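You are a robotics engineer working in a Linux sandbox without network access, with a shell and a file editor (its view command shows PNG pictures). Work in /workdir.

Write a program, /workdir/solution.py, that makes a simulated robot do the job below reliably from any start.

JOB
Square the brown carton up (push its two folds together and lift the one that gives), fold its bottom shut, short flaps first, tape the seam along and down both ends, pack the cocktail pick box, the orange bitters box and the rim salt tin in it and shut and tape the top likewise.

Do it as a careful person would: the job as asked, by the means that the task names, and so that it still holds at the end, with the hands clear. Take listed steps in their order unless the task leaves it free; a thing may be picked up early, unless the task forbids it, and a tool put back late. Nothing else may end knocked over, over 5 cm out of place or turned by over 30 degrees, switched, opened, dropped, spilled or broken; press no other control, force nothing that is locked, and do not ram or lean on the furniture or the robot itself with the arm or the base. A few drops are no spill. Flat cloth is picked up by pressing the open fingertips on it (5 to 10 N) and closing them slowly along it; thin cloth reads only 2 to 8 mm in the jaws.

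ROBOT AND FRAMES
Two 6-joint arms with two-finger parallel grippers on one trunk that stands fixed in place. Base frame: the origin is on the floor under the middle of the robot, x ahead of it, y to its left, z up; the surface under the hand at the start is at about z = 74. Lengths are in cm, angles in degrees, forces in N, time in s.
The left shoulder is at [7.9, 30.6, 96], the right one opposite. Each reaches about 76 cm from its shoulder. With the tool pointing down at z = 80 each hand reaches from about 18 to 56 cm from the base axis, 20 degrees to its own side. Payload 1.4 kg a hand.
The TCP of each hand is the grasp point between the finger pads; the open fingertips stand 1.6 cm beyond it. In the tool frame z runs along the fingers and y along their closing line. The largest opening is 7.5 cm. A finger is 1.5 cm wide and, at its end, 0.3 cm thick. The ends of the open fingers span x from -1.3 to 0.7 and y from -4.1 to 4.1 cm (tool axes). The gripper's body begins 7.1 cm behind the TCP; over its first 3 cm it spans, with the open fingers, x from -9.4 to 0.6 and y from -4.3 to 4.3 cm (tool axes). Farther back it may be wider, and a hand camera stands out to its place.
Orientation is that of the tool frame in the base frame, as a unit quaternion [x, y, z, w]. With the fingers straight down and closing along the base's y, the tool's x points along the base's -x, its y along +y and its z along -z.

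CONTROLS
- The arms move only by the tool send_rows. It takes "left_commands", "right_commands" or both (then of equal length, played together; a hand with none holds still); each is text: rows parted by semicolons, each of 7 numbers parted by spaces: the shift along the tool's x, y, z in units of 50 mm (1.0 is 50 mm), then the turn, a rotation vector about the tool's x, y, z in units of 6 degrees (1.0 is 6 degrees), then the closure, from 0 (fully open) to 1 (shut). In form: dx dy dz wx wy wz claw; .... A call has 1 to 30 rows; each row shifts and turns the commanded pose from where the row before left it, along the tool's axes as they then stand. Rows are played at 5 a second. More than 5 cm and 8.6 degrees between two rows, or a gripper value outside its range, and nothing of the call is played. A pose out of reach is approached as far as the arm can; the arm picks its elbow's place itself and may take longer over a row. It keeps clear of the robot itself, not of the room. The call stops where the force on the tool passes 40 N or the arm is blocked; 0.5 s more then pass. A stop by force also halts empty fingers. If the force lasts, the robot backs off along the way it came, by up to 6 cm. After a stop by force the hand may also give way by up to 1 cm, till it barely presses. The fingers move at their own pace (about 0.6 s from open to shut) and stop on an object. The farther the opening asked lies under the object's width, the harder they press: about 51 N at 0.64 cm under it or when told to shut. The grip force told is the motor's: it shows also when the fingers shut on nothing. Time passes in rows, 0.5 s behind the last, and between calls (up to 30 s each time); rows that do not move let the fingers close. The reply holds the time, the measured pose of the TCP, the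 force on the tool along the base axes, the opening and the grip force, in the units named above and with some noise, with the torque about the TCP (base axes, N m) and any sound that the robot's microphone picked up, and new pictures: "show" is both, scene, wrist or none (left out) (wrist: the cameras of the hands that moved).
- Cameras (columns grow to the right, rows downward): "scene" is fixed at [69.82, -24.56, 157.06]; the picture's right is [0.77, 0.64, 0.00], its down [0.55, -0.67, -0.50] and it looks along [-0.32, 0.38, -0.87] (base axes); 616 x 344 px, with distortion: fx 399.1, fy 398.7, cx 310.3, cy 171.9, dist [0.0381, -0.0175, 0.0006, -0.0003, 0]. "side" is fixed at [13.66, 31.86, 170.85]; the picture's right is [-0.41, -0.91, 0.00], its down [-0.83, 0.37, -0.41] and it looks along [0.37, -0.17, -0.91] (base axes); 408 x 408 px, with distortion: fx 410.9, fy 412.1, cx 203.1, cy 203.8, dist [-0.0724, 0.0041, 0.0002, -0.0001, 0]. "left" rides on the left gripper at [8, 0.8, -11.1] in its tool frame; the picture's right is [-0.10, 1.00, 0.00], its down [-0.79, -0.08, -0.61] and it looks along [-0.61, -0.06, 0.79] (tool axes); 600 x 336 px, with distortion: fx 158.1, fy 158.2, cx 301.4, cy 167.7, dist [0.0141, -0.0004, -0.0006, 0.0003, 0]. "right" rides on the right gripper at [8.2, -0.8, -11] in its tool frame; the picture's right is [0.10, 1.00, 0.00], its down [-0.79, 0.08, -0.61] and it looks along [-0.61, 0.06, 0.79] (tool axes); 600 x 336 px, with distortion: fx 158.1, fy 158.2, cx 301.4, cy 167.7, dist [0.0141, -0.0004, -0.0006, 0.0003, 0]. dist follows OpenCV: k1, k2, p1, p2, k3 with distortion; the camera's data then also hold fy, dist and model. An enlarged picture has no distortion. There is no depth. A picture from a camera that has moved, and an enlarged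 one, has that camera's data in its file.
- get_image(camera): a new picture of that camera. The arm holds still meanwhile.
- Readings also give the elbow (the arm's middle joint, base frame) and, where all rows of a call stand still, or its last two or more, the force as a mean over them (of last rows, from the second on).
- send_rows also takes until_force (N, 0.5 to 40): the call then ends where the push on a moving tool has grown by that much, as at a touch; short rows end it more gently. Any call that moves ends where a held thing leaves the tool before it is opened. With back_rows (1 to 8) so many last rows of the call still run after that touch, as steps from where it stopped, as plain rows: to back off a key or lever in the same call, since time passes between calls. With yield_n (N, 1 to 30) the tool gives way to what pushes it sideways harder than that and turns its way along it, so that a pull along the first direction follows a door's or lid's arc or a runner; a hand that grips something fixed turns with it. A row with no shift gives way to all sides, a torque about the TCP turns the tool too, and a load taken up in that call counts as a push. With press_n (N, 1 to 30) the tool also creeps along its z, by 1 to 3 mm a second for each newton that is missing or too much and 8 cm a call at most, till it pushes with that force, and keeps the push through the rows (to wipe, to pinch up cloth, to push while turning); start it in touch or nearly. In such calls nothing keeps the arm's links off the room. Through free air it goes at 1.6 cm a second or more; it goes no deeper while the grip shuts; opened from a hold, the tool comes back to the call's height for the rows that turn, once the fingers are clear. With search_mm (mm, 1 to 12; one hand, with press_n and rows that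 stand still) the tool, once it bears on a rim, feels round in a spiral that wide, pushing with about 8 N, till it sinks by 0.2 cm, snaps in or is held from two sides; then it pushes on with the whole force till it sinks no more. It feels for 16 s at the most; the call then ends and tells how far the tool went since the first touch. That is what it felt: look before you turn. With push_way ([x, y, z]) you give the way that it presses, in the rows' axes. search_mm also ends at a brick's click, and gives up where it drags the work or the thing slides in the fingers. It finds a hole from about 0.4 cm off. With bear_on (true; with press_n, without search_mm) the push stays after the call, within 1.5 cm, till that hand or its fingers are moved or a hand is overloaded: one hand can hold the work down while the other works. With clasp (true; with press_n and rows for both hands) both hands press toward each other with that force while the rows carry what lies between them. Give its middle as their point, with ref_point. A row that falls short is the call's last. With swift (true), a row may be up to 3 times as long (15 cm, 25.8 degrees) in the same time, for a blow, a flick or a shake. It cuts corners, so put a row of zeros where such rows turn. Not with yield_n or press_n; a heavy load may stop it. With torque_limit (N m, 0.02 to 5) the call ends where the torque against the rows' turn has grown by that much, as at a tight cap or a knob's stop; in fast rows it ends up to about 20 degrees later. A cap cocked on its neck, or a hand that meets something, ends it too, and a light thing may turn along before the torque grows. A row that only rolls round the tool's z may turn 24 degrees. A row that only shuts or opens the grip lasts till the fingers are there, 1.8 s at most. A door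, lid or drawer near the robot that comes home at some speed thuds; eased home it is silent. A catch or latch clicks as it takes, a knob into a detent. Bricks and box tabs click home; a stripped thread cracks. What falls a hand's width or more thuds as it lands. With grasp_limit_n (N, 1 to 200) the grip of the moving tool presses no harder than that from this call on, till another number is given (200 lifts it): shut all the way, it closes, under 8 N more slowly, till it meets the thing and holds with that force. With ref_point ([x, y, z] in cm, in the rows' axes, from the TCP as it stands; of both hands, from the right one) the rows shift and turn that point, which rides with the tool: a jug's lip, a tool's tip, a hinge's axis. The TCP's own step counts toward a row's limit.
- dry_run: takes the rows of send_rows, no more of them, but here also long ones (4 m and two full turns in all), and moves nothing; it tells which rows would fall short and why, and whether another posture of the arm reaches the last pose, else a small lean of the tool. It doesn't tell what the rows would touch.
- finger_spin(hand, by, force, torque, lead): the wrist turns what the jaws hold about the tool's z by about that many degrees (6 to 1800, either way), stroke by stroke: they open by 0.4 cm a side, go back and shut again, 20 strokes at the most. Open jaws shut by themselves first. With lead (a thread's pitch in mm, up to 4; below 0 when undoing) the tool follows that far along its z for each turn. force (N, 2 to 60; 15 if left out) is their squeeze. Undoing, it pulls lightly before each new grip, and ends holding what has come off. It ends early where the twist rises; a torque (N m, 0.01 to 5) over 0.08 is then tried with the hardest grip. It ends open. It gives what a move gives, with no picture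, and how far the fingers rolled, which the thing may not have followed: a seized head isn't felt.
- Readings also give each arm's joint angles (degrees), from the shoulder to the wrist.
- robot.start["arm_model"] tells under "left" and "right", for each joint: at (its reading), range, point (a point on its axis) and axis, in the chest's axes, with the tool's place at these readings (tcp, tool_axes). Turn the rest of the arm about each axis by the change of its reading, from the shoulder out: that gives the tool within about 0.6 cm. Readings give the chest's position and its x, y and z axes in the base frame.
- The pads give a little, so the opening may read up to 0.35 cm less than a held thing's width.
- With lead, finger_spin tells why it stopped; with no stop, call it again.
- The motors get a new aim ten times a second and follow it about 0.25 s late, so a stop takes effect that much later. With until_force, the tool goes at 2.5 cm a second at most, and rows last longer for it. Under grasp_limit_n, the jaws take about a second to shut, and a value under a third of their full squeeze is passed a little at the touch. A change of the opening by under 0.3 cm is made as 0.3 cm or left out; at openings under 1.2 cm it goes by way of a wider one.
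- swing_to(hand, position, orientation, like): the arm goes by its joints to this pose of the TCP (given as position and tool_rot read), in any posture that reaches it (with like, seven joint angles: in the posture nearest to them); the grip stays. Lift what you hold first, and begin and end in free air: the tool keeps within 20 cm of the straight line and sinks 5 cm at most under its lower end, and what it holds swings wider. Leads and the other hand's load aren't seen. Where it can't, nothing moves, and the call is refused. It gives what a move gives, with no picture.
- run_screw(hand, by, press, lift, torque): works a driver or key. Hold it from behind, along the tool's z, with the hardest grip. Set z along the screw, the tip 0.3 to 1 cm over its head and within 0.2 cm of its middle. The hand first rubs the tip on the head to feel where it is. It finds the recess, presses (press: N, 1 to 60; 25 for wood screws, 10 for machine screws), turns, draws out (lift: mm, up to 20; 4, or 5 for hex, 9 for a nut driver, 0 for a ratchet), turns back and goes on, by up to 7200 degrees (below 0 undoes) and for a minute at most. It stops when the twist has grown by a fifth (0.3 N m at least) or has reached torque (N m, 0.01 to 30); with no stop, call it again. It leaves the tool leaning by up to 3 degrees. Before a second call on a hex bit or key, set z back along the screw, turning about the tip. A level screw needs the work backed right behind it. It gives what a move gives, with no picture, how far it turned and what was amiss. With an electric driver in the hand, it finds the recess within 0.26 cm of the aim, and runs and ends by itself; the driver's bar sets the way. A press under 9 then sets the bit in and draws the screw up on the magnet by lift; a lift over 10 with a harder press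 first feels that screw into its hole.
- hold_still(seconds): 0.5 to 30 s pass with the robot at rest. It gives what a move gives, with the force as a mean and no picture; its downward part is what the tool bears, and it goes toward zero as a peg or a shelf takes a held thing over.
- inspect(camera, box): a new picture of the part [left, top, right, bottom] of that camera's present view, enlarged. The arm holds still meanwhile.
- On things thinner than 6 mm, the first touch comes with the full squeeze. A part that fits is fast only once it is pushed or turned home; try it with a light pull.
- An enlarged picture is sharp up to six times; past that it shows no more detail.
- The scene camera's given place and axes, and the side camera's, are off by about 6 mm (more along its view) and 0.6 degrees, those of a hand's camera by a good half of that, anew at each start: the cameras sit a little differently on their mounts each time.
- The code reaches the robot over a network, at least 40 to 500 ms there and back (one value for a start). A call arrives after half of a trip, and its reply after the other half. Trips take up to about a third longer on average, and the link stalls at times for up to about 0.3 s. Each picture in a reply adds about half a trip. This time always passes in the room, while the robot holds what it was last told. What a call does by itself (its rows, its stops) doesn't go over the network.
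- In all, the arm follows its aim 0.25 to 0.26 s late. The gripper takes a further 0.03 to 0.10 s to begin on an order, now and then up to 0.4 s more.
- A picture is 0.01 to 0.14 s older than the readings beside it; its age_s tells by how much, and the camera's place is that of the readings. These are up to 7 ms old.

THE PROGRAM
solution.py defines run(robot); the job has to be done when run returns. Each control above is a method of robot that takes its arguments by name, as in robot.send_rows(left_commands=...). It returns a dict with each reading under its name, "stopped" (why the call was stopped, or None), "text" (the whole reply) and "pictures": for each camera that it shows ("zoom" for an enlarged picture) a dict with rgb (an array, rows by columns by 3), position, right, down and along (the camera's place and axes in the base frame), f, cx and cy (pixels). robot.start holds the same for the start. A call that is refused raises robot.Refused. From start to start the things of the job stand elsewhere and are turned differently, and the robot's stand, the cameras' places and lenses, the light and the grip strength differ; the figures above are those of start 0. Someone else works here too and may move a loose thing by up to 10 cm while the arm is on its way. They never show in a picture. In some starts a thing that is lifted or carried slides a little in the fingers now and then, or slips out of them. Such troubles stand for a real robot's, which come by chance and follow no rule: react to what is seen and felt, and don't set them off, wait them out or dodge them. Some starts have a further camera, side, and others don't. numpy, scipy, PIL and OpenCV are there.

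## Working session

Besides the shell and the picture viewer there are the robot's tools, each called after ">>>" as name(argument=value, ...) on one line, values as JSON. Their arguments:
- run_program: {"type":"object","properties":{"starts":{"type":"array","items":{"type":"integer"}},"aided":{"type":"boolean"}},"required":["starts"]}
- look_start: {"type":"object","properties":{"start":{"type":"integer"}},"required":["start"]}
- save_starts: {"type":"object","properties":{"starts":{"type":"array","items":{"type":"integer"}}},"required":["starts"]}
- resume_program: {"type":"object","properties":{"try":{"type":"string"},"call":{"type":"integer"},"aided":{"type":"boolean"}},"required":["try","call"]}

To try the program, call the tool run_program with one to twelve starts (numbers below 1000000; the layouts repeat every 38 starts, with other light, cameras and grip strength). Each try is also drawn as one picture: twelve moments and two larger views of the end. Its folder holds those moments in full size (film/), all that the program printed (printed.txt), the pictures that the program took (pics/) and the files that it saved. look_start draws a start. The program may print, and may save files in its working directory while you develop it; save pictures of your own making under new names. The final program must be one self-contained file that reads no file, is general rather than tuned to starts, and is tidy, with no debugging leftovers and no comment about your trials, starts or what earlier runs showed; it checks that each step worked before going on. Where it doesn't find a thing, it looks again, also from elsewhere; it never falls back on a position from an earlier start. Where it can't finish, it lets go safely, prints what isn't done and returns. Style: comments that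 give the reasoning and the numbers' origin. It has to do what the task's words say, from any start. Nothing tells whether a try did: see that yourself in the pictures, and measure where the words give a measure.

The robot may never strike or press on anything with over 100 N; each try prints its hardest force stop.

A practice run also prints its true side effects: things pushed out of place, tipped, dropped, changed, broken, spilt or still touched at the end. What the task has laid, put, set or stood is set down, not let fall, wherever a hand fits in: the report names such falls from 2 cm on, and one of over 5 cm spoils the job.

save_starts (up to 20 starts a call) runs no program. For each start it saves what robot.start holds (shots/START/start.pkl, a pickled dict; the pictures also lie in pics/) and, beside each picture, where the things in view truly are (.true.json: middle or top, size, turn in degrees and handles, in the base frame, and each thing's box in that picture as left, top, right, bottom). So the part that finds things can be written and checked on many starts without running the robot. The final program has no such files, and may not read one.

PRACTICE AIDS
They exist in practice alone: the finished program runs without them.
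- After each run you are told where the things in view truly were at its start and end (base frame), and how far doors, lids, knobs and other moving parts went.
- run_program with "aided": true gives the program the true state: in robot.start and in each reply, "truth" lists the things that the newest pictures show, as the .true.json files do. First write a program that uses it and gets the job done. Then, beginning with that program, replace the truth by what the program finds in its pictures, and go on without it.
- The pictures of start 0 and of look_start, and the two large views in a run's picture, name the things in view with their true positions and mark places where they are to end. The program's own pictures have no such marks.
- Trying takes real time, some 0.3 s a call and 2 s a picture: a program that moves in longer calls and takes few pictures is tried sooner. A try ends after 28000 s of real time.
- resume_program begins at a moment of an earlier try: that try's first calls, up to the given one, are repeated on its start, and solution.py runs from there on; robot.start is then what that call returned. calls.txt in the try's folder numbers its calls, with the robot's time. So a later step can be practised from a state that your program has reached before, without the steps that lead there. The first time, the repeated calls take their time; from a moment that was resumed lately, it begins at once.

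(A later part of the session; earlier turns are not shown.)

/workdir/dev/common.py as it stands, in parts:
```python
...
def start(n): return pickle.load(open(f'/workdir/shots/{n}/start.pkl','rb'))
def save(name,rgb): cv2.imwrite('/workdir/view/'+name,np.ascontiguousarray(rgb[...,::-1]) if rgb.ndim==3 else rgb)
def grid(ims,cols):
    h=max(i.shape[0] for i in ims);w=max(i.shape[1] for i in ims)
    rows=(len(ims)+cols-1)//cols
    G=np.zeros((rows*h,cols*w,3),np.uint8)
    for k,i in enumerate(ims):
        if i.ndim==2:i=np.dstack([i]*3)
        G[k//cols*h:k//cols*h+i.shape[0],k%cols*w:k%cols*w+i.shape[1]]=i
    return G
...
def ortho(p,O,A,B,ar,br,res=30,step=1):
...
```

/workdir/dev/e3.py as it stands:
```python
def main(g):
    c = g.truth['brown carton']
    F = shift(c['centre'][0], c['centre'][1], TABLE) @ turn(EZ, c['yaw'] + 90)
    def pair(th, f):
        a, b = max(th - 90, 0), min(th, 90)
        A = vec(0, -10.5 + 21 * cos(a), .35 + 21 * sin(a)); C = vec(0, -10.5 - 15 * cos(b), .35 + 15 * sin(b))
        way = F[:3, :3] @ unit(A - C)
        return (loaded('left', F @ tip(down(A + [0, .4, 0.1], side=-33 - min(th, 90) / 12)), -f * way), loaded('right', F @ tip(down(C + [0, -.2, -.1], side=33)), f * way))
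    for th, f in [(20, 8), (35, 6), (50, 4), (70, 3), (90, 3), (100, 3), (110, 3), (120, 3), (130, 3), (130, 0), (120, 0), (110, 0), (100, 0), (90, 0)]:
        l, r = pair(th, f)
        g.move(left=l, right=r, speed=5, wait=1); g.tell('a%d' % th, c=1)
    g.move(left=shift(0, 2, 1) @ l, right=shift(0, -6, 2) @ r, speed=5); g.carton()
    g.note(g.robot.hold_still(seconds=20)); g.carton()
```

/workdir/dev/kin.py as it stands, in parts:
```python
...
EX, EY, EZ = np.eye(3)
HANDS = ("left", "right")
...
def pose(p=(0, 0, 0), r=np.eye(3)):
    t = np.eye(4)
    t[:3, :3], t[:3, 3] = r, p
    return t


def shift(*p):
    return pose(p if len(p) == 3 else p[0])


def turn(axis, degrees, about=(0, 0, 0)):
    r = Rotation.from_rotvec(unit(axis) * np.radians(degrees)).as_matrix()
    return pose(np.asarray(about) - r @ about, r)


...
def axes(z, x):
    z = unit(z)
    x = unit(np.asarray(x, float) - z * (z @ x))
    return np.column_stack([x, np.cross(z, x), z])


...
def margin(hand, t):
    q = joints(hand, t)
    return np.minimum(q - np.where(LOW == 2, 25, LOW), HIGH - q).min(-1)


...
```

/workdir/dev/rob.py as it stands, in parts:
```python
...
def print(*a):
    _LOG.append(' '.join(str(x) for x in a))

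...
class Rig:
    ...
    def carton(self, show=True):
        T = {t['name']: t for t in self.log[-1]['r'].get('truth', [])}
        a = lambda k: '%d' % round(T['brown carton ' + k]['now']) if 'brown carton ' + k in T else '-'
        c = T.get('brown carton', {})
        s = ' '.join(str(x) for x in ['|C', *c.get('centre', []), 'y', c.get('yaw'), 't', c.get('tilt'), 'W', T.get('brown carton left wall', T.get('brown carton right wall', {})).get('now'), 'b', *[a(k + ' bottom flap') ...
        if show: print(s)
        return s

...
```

```bash
/workdir/dev/F | sed 's/ b 0 .*//'; tail -3 /workdir/runs/011*/calls.txt
```

```text
/workdir/runs/011_start21
10 a20 |l d -0.0 1.7 -1.0 r6 F -1 6 -1 w0.0 |r d -0.2 -1.1 -0.8 r4 F 2 -6 -1 w0.0 |C 35.1 13.1 74.9 y -90.0 t 4 W 10.4
11 a35 |l d -0.0 1.5 -0.8 r5 F -0 8 3 w0.0 |r d -0.4 -1.7 -1.2 r5 F 0 -11 1 w0.0 |C 35.1 13.4 75.7 y -90.0 t 8 W 10.4
12 a50 |l d -0.2 1.1 -0.6 r4 F 0 4 2 w0.0 |r d -0.2 -1.0 -0.8 r3 F -0 -4 -2 w0.0 |C 35.1 13.3 74.6 y -90.0 t 2 W 40.5
13 a70 |l d -0.2 0.9 -0.5 r4 F -1 4 4 w0.0 |r d -0.2 -0.6 -0.3 r1 F -1 -3 0 w0.0 |C 35.1 13.2 74.4 y -91.0 t 1 W 65.4
14 a90 |l d -0.1 0.7 -0.5 r3 F -1 2 -1 w0.0 |r d -0.2 -0.2 0.0 r0 F -2 -3 -1 w0.0 |C 35.1 13.0 74.3 y -91.0 t 1 W 89.4
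15 a100 |l d -0.2 0.6 -0.6 r3 F -0 2 -3 w0.0 |r d -0.2 -0.3 -0.0 r0 F -2 -3 -0 w0.0 |C 35.0 12.8 76.0 y -91.0 t 10 W 99.3
16 a110 |l d 0.0 0.6 -0.6 r2 F 1 2 -3 w0.0 |r d -0.2 -0.3 -0.1 r1 F 0 -1 1 w0.0 |C 35.2 12.3 77.7 y -91.0 t 20 W 109.7
17 a120 |l d -0.1 0.5 -0.6 r2 F 0 1 -2 w0.0 |r d -0.2 -0.3 -0.3 r1 F 1 -0 -0 w0.0 |C 35.2 11.4 79.4 y -91.0 t 30 W 120.6
18 a130 |l d -0.1 0.4 -0.4 r2 F 1 2 -1 w0.0 |r d -0.2 -0.4 -0.3 r1 F -1 -2 -2 w0.0 |C 35.2 10.3 80.9 y -91.0 t 40 W 131.4
19 a130 |l d -0.0 0.1 -0.1 r0 F -0 1 -0 w0.0 |r d -0.0 -0.1 -0.0 r0 F 2 -0 0 w0.0 |C 35.1 10.5 80.8 y -92.0 t 40 W 129.4
20 a120 |l d -0.1 0.0 0.1 r1 F 0 1 0 w0.0 |r d -0.1 -0.0 -0.0 r0 F 1 0 0 w0.0 |C 35.1 11.6 79.4 y -92.0 t 30 W 119.7
21 a110 |l d 0.1 0.2 0.1 r1 F -0 1 1 w0.0 |r d -0.1 -0.0 0.0 r0 F 0 -0 2 w0.0 |C 35.2 12.4 77.8 y -92.0 t 20 W 109.5
22 a100 |l d 0.0 0.1 -0.0 r1 F 0 0 0 w0.0 |r d -0.1 0.0 0.1 r1 F 1 0 0 w0.0 |C 35.2 12.7 75.9 y -92.0 t 10 W 99.4
23 a90 |l d -0.0 0.0 0.1 r0 F -2 1 4 w0.0 |r d -0.1 0.1 0.1 r1 F 2 1 0 w0.0 |C 35.2 12.8 74.2 y -92.0 t 0 W 90.0
|C 35.2 12.8 74.2 y -92.0 t 0 W 76.6
|C 35.2 12.8 74.2 y -92.0 t 0 W 76.6
23 35.7 s send_rows
24 37.8 s send_rows
25 58.5 s hold_still
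```

View /workdir/view/p.png

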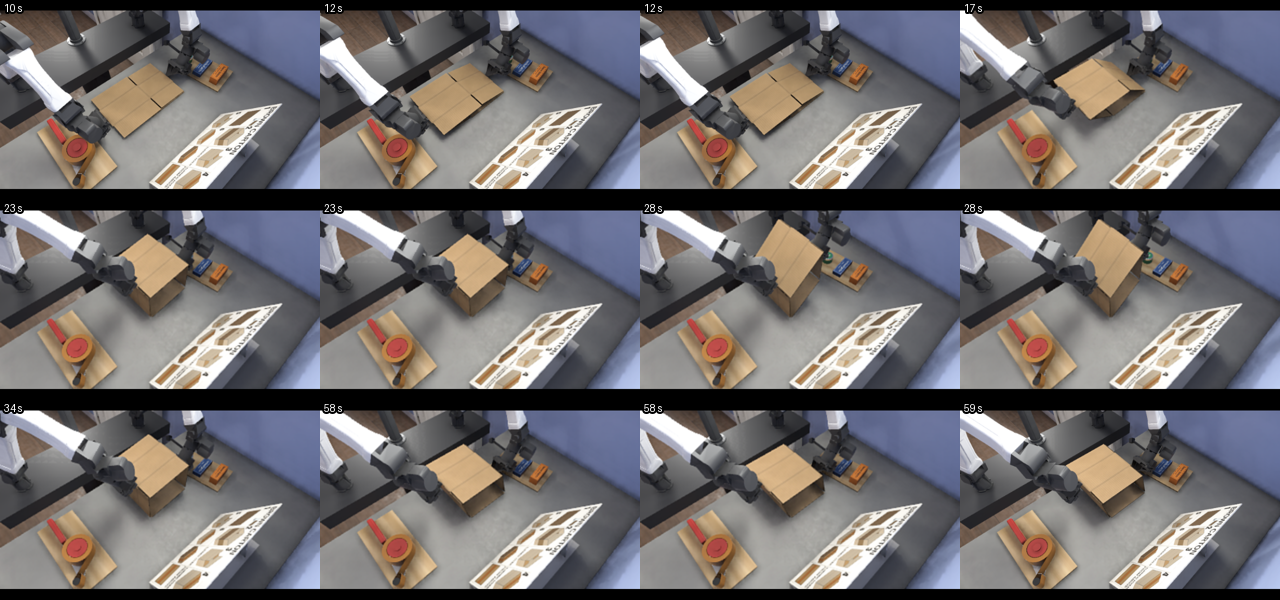

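```bash
cd /workdir/dev
cat > s1.py <<'E'
from kin import *
from common import *
np.set_printoptions(precision=0,suppress=True,linewidth=200)
def hand(h,c,side,pitch,roll=0):
    s=1 if h=='left' else -1
    return shift(c)@turn(EY,-pitch)@shift(0,s*10.9,0)@turn(EX,-s*side)@pose(r=axes(-EZ,-EX))@turn(EZ,s*roll)@shift(0,0,-1.6)
P=np.arange(-90,170,5)
for side in (35,50,65):
  for z in (82,86,90,94):
    out=[]
    for x in (28,33,38,43,48):
        m=np.min([margin(h,np.array([hand(h,(x,3,z),side,p) for p in P])) for h in HANDS],0)
        ok=P[m>3]; out.append('x%d:[%d,%d]'%(x,ok.min(),ok.max()) if len(ok) else '-')
    print(side,z,*out)
ims=[ortho(start(n)['pictures'][c],(0,0,z),(0,-1,0),(1,0,0),(-50,50),(-15,85),5,5) for n,c,z in [(6,'scene',74),(17,'scene',74),(9,'scene',74),(13,'scene',89.3),(10,'scene',89.3),(35,'scene',89.3)]]
save('p.png',grid(ims,3))
E
python3 s1.py
```

```text
35 82 x28:[-55,40] x33:[-45,55] x38:[-35,65] x43:[-25,70] x48:[-15,75]
35 86 x28:[-50,45] x33:[-40,55] x38:[-30,70] x43:[-20,75] x48:[-10,80]
35 90 x28:[-40,55] x33:[-35,65] x38:[-25,80] x43:[-15,80] x48:[-5,85]
35 94 x28:[-35,65] x33:[-25,70] x38:[-20,85] x43:[-10,90] x48:[0,90]
50 82 x28:[-60,40] x33:[-50,60] x38:[-40,65] x43:[-30,70] x48:[-20,75]
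50 86 x28:[-55,45] x33:[-45,60] x38:[-35,70] x43:[-25,75] x48:[-15,80]
50 90 x28:[-50,55] x33:[-40,65] x38:[-30,80] x43:[-20,85] x48:[-10,85]
50 94 x28:[-40,65] x33:[-30,75] x38:[-25,90] x43:[-15,90] x48:[-5,90]
65 82 x28:[-70,50] x33:[-55,55] x38:[-45,65] x43:[-35,70] x48:[-20,80]
65 86 x28:[-65,55] x33:[-50,65] x38:[-40,70] x43:[-30,80] x48:[-20,85]
65 90 x28:[-55,60] x33:[-45,75] x38:[-35,80] x43:[-25,85] x48:[-15,90]
65 94 x28:[-45,70] x33:[-40,85] x38:[-30,90] x43:[-20,90] x48:[-10,95]
```

View /workdir/view/p.png

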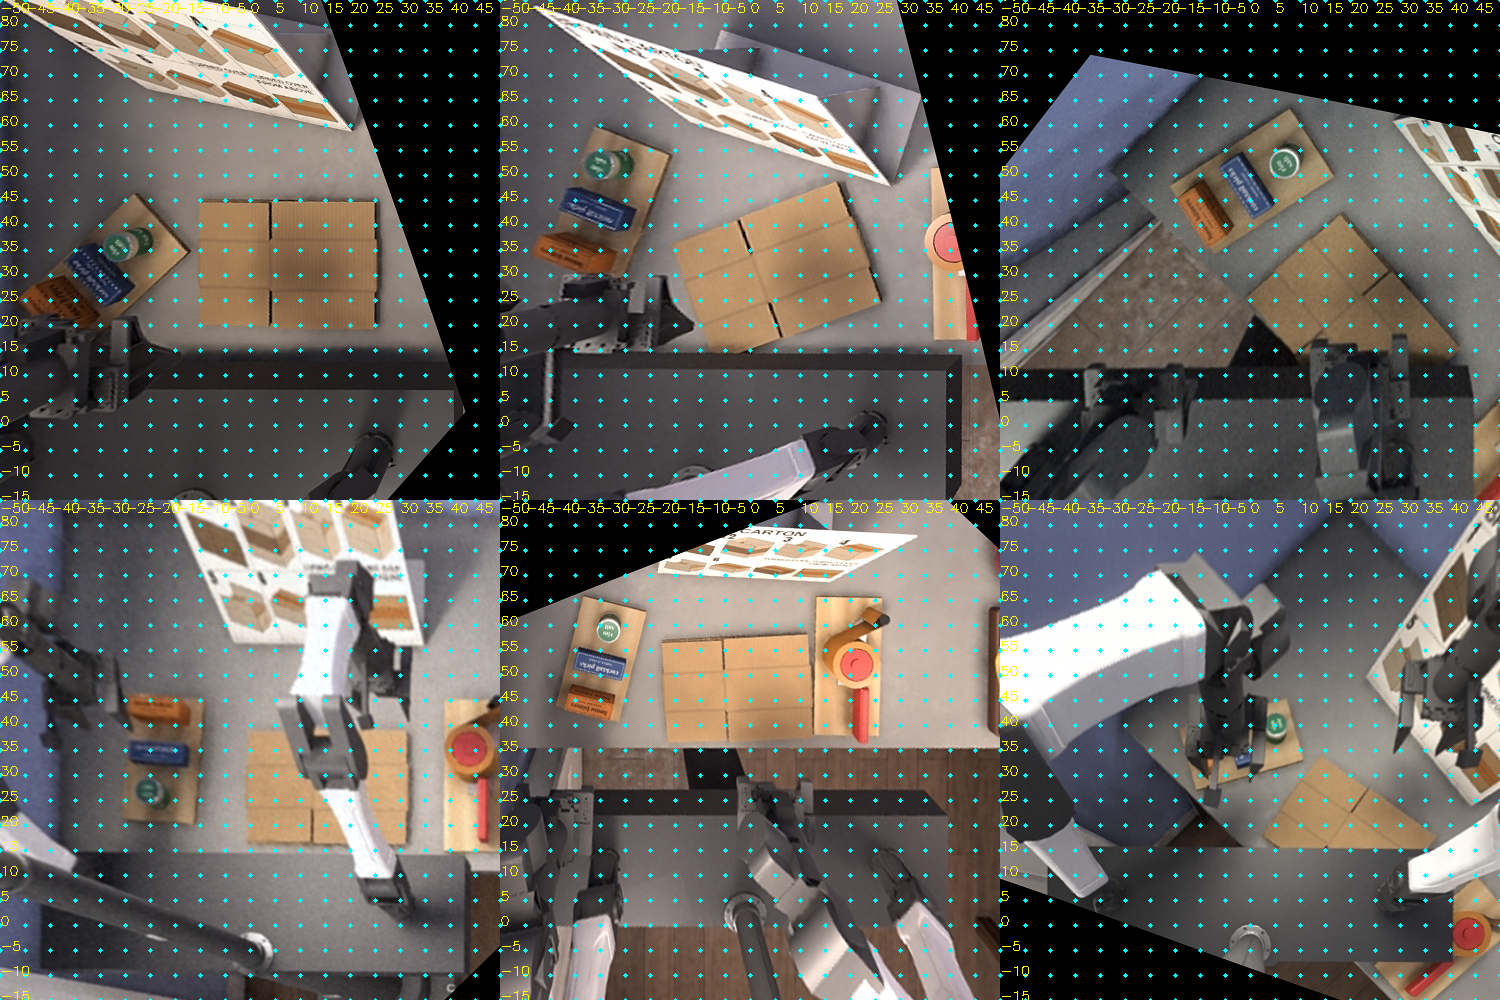

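```bash
cd /workdir; ls dev; cat dev/kin.py
```

```text
F
L
build.py
common.py
e1.py
e2.py
e3.py
kin.py
pics.py
rob.py
s1.py
import numpy as np
from scipy.spatial.transform import Rotation

TABLE = 74.0
EX, EY, EZ = np.eye(3)
HANDS = ("left", "right")


def vec(*a):
    return np.array(a, float)


def unit(v):
    v = np.asarray(v, float)
    return v / np.linalg.norm(v, axis=-1, keepdims=True)


def pose(p=(0, 0, 0), r=np.eye(3)):
    t = np.eye(4)
    t[:3, :3], t[:3, 3] = r, p
    return t


def shift(*p):
    return pose(p if len(p) == 3 else p[0])


def turn(axis, degrees, about=(0, 0, 0)):
    r = Rotation.from_rotvec(unit(axis) * np.radians(degrees)).as_matrix()
    return pose(np.asarray(about) - r @ about, r)


def inv(t):
    return pose(-t[:3, :3].T @ t[:3, 3], t[:3, :3].T)


def at(t, p):
    return np.asarray(p, float) @ t[:3, :3].T + t[:3, 3]


def axes(z, x):
    z = unit(z)
    x = unit(np.asarray(x, float) - z * (z @ x))
    return np.column_stack([x, np.cross(z, x), z])


def rotvec(t):
    return Rotation.from_matrix(t[:3, :3]).as_rotvec(degrees=True)


def blend(a, b, s):
    r = Rotation.from_rotvec(rotvec(inv(a) @ b) * s, degrees=True).as_matrix()
    return pose(a[:3, 3] + s * (b[:3, 3] - a[:3, 3]), a[:3, :3] @ r)


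def sin(d):
    return np.sin(np.radians(d))


def cos(d):
    return np.cos(np.radians(d))


def wrap(d):
    return (d + 180) % 360 - 180


def angle(y, x):
    return np.degrees(np.arctan2(y, x))


MOUNT = {"left": vec(6, 30, 96), "right": vec(6, -30, 96)}
LOW = vec(-148, -88, 2, -88, -88, -118)
HIGH = vec(148, 118, 175, 88, 88, 118)


def joints(hand, t):
    """azimuth, shoulder, elbow, wrist pitch, wrist side swing, roll; t may be a stack of poses"""
    x, z = t[..., :3, 0], t[..., :3, 2]
    w = t[..., :3, 3] - 4.4 * x - 16.63 * z - MOUNT[hand]
    az = angle(w[..., 1], w[..., 0])
    out = np.stack([cos(az), sin(az), 0 * az], -1)
    side = np.cross(EZ, out)
    dot = lambda a, b: (a * b).sum(-1)
    pitch = wrap(angle(dot(z, out), z[..., 2]) - 130) + 130
    swing = np.degrees(np.arcsin(np.clip(dot(z, side), -1, 1)))
    x0 = cos(pitch)[..., None] * out - sin(pitch)[..., None] * EZ
    roll = angle(dot(np.cross(x0, x), z), dot(x0, x))
    r = dot(w, out) - 2.0 - 7.4 * sin(pitch)
    h = w[..., 2] - 7.4 * cos(pitch)
    c = (r * r + h * h - 26.4 ** 2 - 25.22 ** 2) / (2 * 26.4 * 25.22)
    bend = np.degrees(np.arccos(np.clip(c, -1, 1)))
    shoulder = angle(r, h) - angle(25.22 * sin(bend), 26.4 + 25.22 * cos(bend))
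    elbow = bend + 13.76
    return np.stack([az, shoulder, elbow - 200 * np.maximum(c - 1, 0), pitch - shoulder - elbow, swing, roll], -1)


def margin(hand, t):
    q = joints(hand, t)
    return np.minimum(q - np.where(LOW == 2, 25, LOW), HIGH - q).min(-1)


def chain(hand, q):
    """tool pose, and a point and the direction of every joint's axis"""
    t, points, ways = shift(MOUNT[hand]), [], []
    for step, axis, a in (((0, 0, 0), EZ, q[0]), ((2, 0, 0), EY, q[1]), ((0, 0, 26.4), EY, q[2]), ((-6, 0, 24.5), EY, q[3]), ((0, 0, 7.4), -EX, q[4]), ((0, 0, 0), EZ, q[5])):
        t = t @ shift(step)
        points.append(t[:3, 3])
        ways.append(t[:3, :3] @ axis)
        t = t @ turn(axis, a)
    return t @ shift(4.4, 0, 16.63), np.array(points), np.array(ways)


STIFF = vec(260, 260, 260, 12, 12, 10)


def loaded(hand, t, force, point=(0, 0, 1.6), moment=(0, 0, 0)):
    """the pose to command so that the tool stays at t while its point pushes with force"""
    q = joints(hand, t)
    _, points, ways = chain(hand, q)
    torque = (ways * (np.cross(at(t, point) - points, force) / 100 + moment)).sum(1)
    return chain(hand, q + np.degrees(torque / STIFF))[0]
```

```bash
cd /workdir; cat dev/rob.py; cat dev/build.py; cat dev/L dev/F; cat dev/e2.py dev/e3.py; cat dev/common.py; ls; ls runs 2>/dev/null
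```

```text
import pickle, cv2
np.set_printoptions(precision=2, suppress=True, linewidth=200)

_LOG = []
def print(*a):
    _LOG.append(' '.join(str(x) for x in a))

def down(p, yaw=0, pitch=0, side=0):
    return pose(p, (turn(EZ, yaw) @ turn(EX, side) @ turn(EY, -pitch))[:3, :3] @ axes(-EZ, -EX))

def tip(t):
    return t @ shift(0, 0, -1.6)

class Rig:
    def __init__(self, robot, state=None):
        self.robot = robot
        self.last = robot.start
        self.n = 0
        self.truth = {}
        self.aim = {h: self.read(h) for h in HANDS}
        self.grip = {h: 1 - self.last[h + "_width"] / 7.5 for h in HANDS}
        self.grip = {h: float(np.clip(g, 0, 1)) for h, g in self.grip.items()}
        self.log = []
        self.mem = {}
        if state is not None:
            self.aim = {h: np.array(state['aim'][h]) for h in HANDS}; self.grip = dict(state['grip']); self.n = state['n']; self.mem = state['mem']
        self.note(robot.start, 0)

    def note(self, r, k=1):
        self.n += k
        if "left_position" in r: self.last = r
        for t in r.get('truth', []): self.truth[t['name']] = t
        import copy
        self.log.append(dict(n=self.n, aim={h: self.aim[h].copy() for h in HANDS}, grip=dict(self.grip), mem=copy.deepcopy(self.mem), r={k: v for k, v in r.items() if k != 'pictures'}))
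        return r

    def dump(self):
        pickle.dump(self.log, open('log.pkl', 'wb'))
        open('log.txt', 'w').write('\n'.join(_LOG) + '\n')

    def read(self, h):
        return pose(self.last[h + "_position"], Rotation.from_quat(self.last[h + "_tool_rot"]).as_matrix())

    def force(self, h):
        return np.array(self.last[h + "_ft_force"])

    def move(self, left=None, right=None, speed=20, spin=40, grip=None, wait=0, **options):
        ways = {h: (w if isinstance(w, list) else [w]) for h, w in (("left", left), ("right", right)) if w is not None}
        count = max([len(w) for w in ways.values()] + [1])
        for h, g in (grip or {}).items():
            self.grip[h] = g
            ways.setdefault(h, [self.aim[h]] * count)
        steps = {h: [] for h in ways}
        before = dict(self.aim)
        for k in range(count):
            n = 1
            for h in ways:
                d = inv(before[h]) @ ways[h][k]
                n = max(n, np.linalg.norm(d[:3, 3]) / (speed / 5), np.linalg.norm(rotvec(d)) / (spin / 5))
            n = int(np.ceil(n - 1e-6))
            for h in ways:
                steps[h] += [blend(before[h], ways[h][k], (i + 1) / n) for i in range(n)]
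                before[h] = ways[h][k]
        for h in ways: steps[h] += [before[h]] * wait
        for h in ways:
            m = margin(h, np.array(steps[h]))
            if m.min() < 1: print('  ! margin', h, joints(h, steps[h][int(m.argmin())]))
        total = len(next(iter(steps.values())))
        for a in range(0, total, 30):
            text = {}
            for h in ways:
                rows = []
                for t in steps[h][a:a + 30]:
                    d = inv(self.aim[h]) @ t
                    rows.append(" ".join("%.5f" % v for v in [*(d[:3, 3] / 5), *(rotvec(d) / 6), self.grip[h]]))
                    self.aim[h] = t
                text[h + "_commands"] = "; ".join(rows)
            r = self.note(self.robot.send_rows(**text, **options))
            odd = {k: v for k, v in r.items() if k not in self.robot_keys() and v and not k.startswith('stopped in') and k != 'stops so far'}
            if odd: print('  !', self.n, str(odd).replace('the force on the tool', 'F').replace(', approached as far as the arm can', '')[:150])
            for h in ways:
                if r["stopped"] or any(k.startswith(h + " hand out of reach") for k in r):
                    self.aim[h] = loaded(h, self.read(h), -self.force(h), (0, 0, 0), -np.array(r[h + '_wrist_torque']))
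            self.log[-1]['aim'] = {h: self.aim[h].copy() for h in HANDS}
            if r["stopped"]: break
        return r

    def robot_keys(self):
        return ['text', 'time', 'truth', 'pictures', 'chest position', 'chest axes'] + [h + k for h in HANDS for k in ('_position', '_tool_rot', '_ft_force', '_wrist_torque', '_width', '_gripper_force', '_joint angles', '_elbow', '_mean force', " joints allow a turn about the tool's z of")]

    def tell(self, label='', hands=HANDS, c=False):
        s = '%d %s' % (self.n, label)
        f = lambda v, k='%.1f': ' '.join(k % x for x in v)
        for h in hands:
            m = self.read(h)
            s += ' |%s d %s r%.0f F %s w%.1f' % (h[0], f(m[:3, 3] - self.aim[h][:3, 3]), np.linalg.norm(rotvec(inv(self.aim[h]) @ m)), f(self.force(h), '%.0f'), self.last[h + '_width'])
        print(s + (' ' + self.carton(False) if c else ''))

    def look(self, cam):
        return self.note(self.robot.get_image(camera=cam))['pictures'][cam]

    def zoom(self, cam, P, half):
        p = self.cams[cam] if cam in ('scene', 'side') else self.look(cam)
        d = np.array(P) - p['position']; z = d @ p['along']
        u, v, r = p['cx'] + p['f'] * (d @ p['right']) / z, p['cy'] + p['f'] * (d @ p['down']) / z, half * p['f'] / z
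        H, W = p['rgb'].shape[:2]
        try:
            return self.note(self.robot.inspect(camera=cam, box=[int(max(u - r, 0)), int(max(v - r, 0)), int(min(u + r, W)), int(min(v + r, H))]))['pictures']['zoom']
        except self.robot.Refused as e:
            print('zoom refused', e)

    def carton(self, show=True):
        T = {t['name']: t for t in self.log[-1]['r'].get('truth', [])}
        a = lambda k: '%d' % round(T['brown carton ' + k]['now']) if 'brown carton ' + k in T else '-'
        c = T.get('brown carton', {})
        s = ' '.join(str(x) for x in ['|C', *c.get('centre', []), 'y', c.get('yaw'), 't', c.get('tilt'), 'W', T.get('brown carton left wall', T.get('brown carton right wall', {})).get('now'), 'b', *[a(k + ' bottom flap') for k in ('left', 'right', 'front', 'back')], 't', *[a(k + ' top flap') for k in ('left', 'right', 'front', 'back')]])
        if show: print(s)
        return s

    def wall(self):
        return self.truth['brown carton left wall']['now']
"""build.py exp.py [rundir call]: glue the parts into solution.py; with rundir and call, embed the aims of that moment"""
import sys,pickle,base64
parts=['kin.py','rob.py']+sys.argv[1].split(',')
state=None
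if len(sys.argv)>2:
    log=pickle.load(open(f'/workdir/runs/{sys.argv[2]}/log.pkl','rb'))
    e=[e for e in log if e['n']==int(sys.argv[3])][-1]
    state={k:e[k] for k in ('n','aim','grip','mem')}
s='\n'.join(open('/workdir/dev/'+p).read() for p in parts)
s+=f'''
import base64
STATE=pickle.loads(base64.b64decode({base64.b64encode(pickle.dumps(state))!r}))
def run(robot):
    g=Rig(robot,STATE)
    g.cams=dict(robot.start['pictures'])
    try:
        if STATE:
            for c in ('scene','side'): g.cams[c]=g.look(c)
        main(g)
    finally:
        g.dump()
'''
open('/workdir/solution.py','w').write(s)
#!/bin/bash
d=/workdir/runs/${1:-$(ls /workdir/runs | tail -1)}; echo $d; cut -c1-260 $d/log.txt
#!/bin/bash
# log + pictures of the last run
cd /workdir/dev; ./L; if [ -z "$1" ]; then python3 -c "
import cv2,os
d='/workdir/runs/'+sorted(os.listdir('/workdir/runs'))[-1]
cv2.imwrite('/workdir/view/p.png',cv2.imread(d+'/film.png')[:600])"; else python3 pics.py last "$@"; fi
def main(g):
    c = g.truth['brown carton']
    F = shift(c['centre'][0], c['centre'][1], TABLE) @ turn(EZ, c['yaw'] + 90)
    Lp = lambda y, z, s=33: F @ tip(down((0, y, z), side=-s))
    Rp = lambda y, z, s=33: F @ tip(down((0, y, z), side=s))
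    g.move(left=Lp(11.5, 6), right=Rp(-27.5, 6), grip={'left': 1, 'right': 1})
    for hl, hr, who in [(0, .6, 'r'), (0, .6, 'l'), (0, .8, 'r'), (0, .4, 'r'), (.25, .6, 'r'), (.25, .8, 'l')]:
        c = g.truth['brown carton']
        F = shift(c['centre'][0], c['centre'][1], TABLE) @ turn(EZ, c['yaw'] + 90)
        g.move(left=Lp(11.5, 2), right=Rp(-26.7, 2))
        g.move(left=Lp(11.2, -.1), right=Rp(-26.7, -.4), speed=5, wait=2)
        zl, zr = [at(g.read(h), (0, 0, 1.6))[2] - TABLE for h in HANDS]
        print('==', hl, hr, who, 'table %.2f %.2f' % (zl, zr))
        g.move(left=[Lp(11.2, zl + hl)] * 2, right=[Rp(-26.7, zr + hr), Rp(-25.3, zr + hr)], speed=4, wait=1)
        for f, up in ((6, 0), (15, 0), (15, 3), (27, 3), (27, 6), (4, 0)):
            ul, ur = (up, 0) if who == 'l' else (0, up)
            way = unit(F[:3, 1] * 36 + EZ * (ul - ur))
            g.move(left=loaded('left', Lp(11.2, zl + hl + ul), -f * way), right=loaded('right', Rp(-25.3, zr + hr + ur), f * way), speed=4, spin=15, wait=1)
            print('f%d up%d' % (f, up), 'h %.2f %.2f' % tuple(at(g.read(h), (0, 0, 1.6))[2] - TABLE - z for h, z in zip(HANDS, (zl, zr))), g.force('right').round(), g.carton(False)[:44])
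            if g.wall() > 4: break
        if g.wall() > 4: break
        g.move(left=Lp(11.5, zl + .3), right=Rp(-26.5, zr + hr), speed=8)
        g.move(left=Lp(11.5, 2), right=Rp(-26.7, 2))
    g.carton()
def main(g):
    c = g.truth['brown carton']
    F = shift(c['centre'][0], c['centre'][1], TABLE) @ turn(EZ, c['yaw'] + 90)
    def pair(th, f):
        a, b = max(th - 90, 0), min(th, 90)
        A = vec(0, -10.5 + 21 * cos(a), .35 + 21 * sin(a)); C = vec(0, -10.5 - 15 * cos(b), .35 + 15 * sin(b))
        way = F[:3, :3] @ unit(A - C)
        return (loaded('left', F @ tip(down(A + [0, .4, 0.1], side=-33 - min(th, 90) / 12)), -f * way), loaded('right', F @ tip(down(C + [0, -.2, -.1], side=33)), f * way))
    for th, f in [(20, 8), (35, 6), (50, 4), (70, 3), (90, 3), (100, 3), (110, 3), (120, 3), (130, 3), (130, 0), (120, 0), (110, 0), (100, 0), (90, 0)]:
        l, r = pair(th, f)
        g.move(left=l, right=r, speed=5, wait=1); g.tell('a%d' % th, c=1)
    g.move(left=shift(0, 2, 1) @ l, right=shift(0, -6, 2) @ r, speed=5); g.carton()
    g.note(g.robot.hold_still(seconds=20)); g.carton()
import json,pickle,glob,numpy as np,cv2
def truth(n):
    T={}
    for f in sorted(glob.glob(f'/workdir/shots/{n}/pics/*.true.json')):
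        for t in json.load(open(f))['things']: T[t['name']]=t
    return T
def start(n): return pickle.load(open(f'/workdir/shots/{n}/start.pkl','rb'))
def save(name,rgb): cv2.imwrite('/workdir/view/'+name,np.ascontiguousarray(rgb[...,::-1]) if rgb.ndim==3 else rgb)
def grid(ims,cols):
    h=max(i.shape[0] for i in ims);w=max(i.shape[1] for i in ims)
    rows=(len(ims)+cols-1)//cols
    G=np.zeros((rows*h,cols*w,3),np.uint8)
    for k,i in enumerate(ims):
        if i.ndim==2:i=np.dstack([i]*3)
        G[k//cols*h:k//cols*h+i.shape[0],k%cols*w:k%cols*w+i.shape[1]]=i
    return G
def loadpic(f):
    p=json.load(open(f[:-4]+'.json'))
    for k in ('position','right','down','along'): p[k]=np.array(p[k])
    p['rgb']=cv2.imread(f)[...,::-1].copy()
    return p
def project(p,P):
    d=np.asarray(P,float)-p['position'];z=d@p['along'];x=d@p['right']/z;y=d@p['down']/z
    k1,k2,p1,p2,k3=p.get('dist',[0]*5);r=x*x+y*y;s=1+k1*r+k2*r*r+k3*r**3
    return np.stack([p['cx']+p['f']*(x*s+2*p1*x*y+p2*(r+2*x*x)),p['cy']+p.get('fy',p['f'])*(y*s+p1*(r+2*y*y)+2*p2*x*y)],-1)
def ortho(p,O,A,B,ar,br,res=30,step=1):
    a=np.arange(ar[0],ar[1],1/res);b=np.arange(br[1],br[0],-1/res)
    P=np.array(O)+a[None,:,None]*np.array(A)+b[:,None,None]*np.array(B)
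    uv=project(p,P).astype(np.float32)
    im=cv2.remap(p['rgb'],uv[...,0],uv[...,1],cv2.INTER_CUBIC)
    for i in range(int(np.ceil(ar[0])),int(ar[1])+1):
        for j in range(int(np.ceil(br[0])),int(br[1])+1):
            if i%step==0 and j%step==0: cv2.circle(im,(int((i-ar[0])*res),int((br[1]-j)*res)),2 if i%5==0 and j%5==0 else 1,(0,255,255),-1)
        if i%5==0: cv2.putText(im,str(i),(int((i-ar[0])*res),12),0,0.45,(255,255,0),1)
    for j in range(int(np.ceil(br[0])),int(br[1])+1):
        if j%5==0: cv2.putText(im,str(j),(0,int((br[1]-j)*res)),0,0.45,(255,255,0),1)
    return im
dev
pics
runs
shots
solution.py
start0
view
003_start21
003_start4
004_start21
005_start4
006_start21
007_start21
008_start21
009_start21
010_start21
011_start21
```

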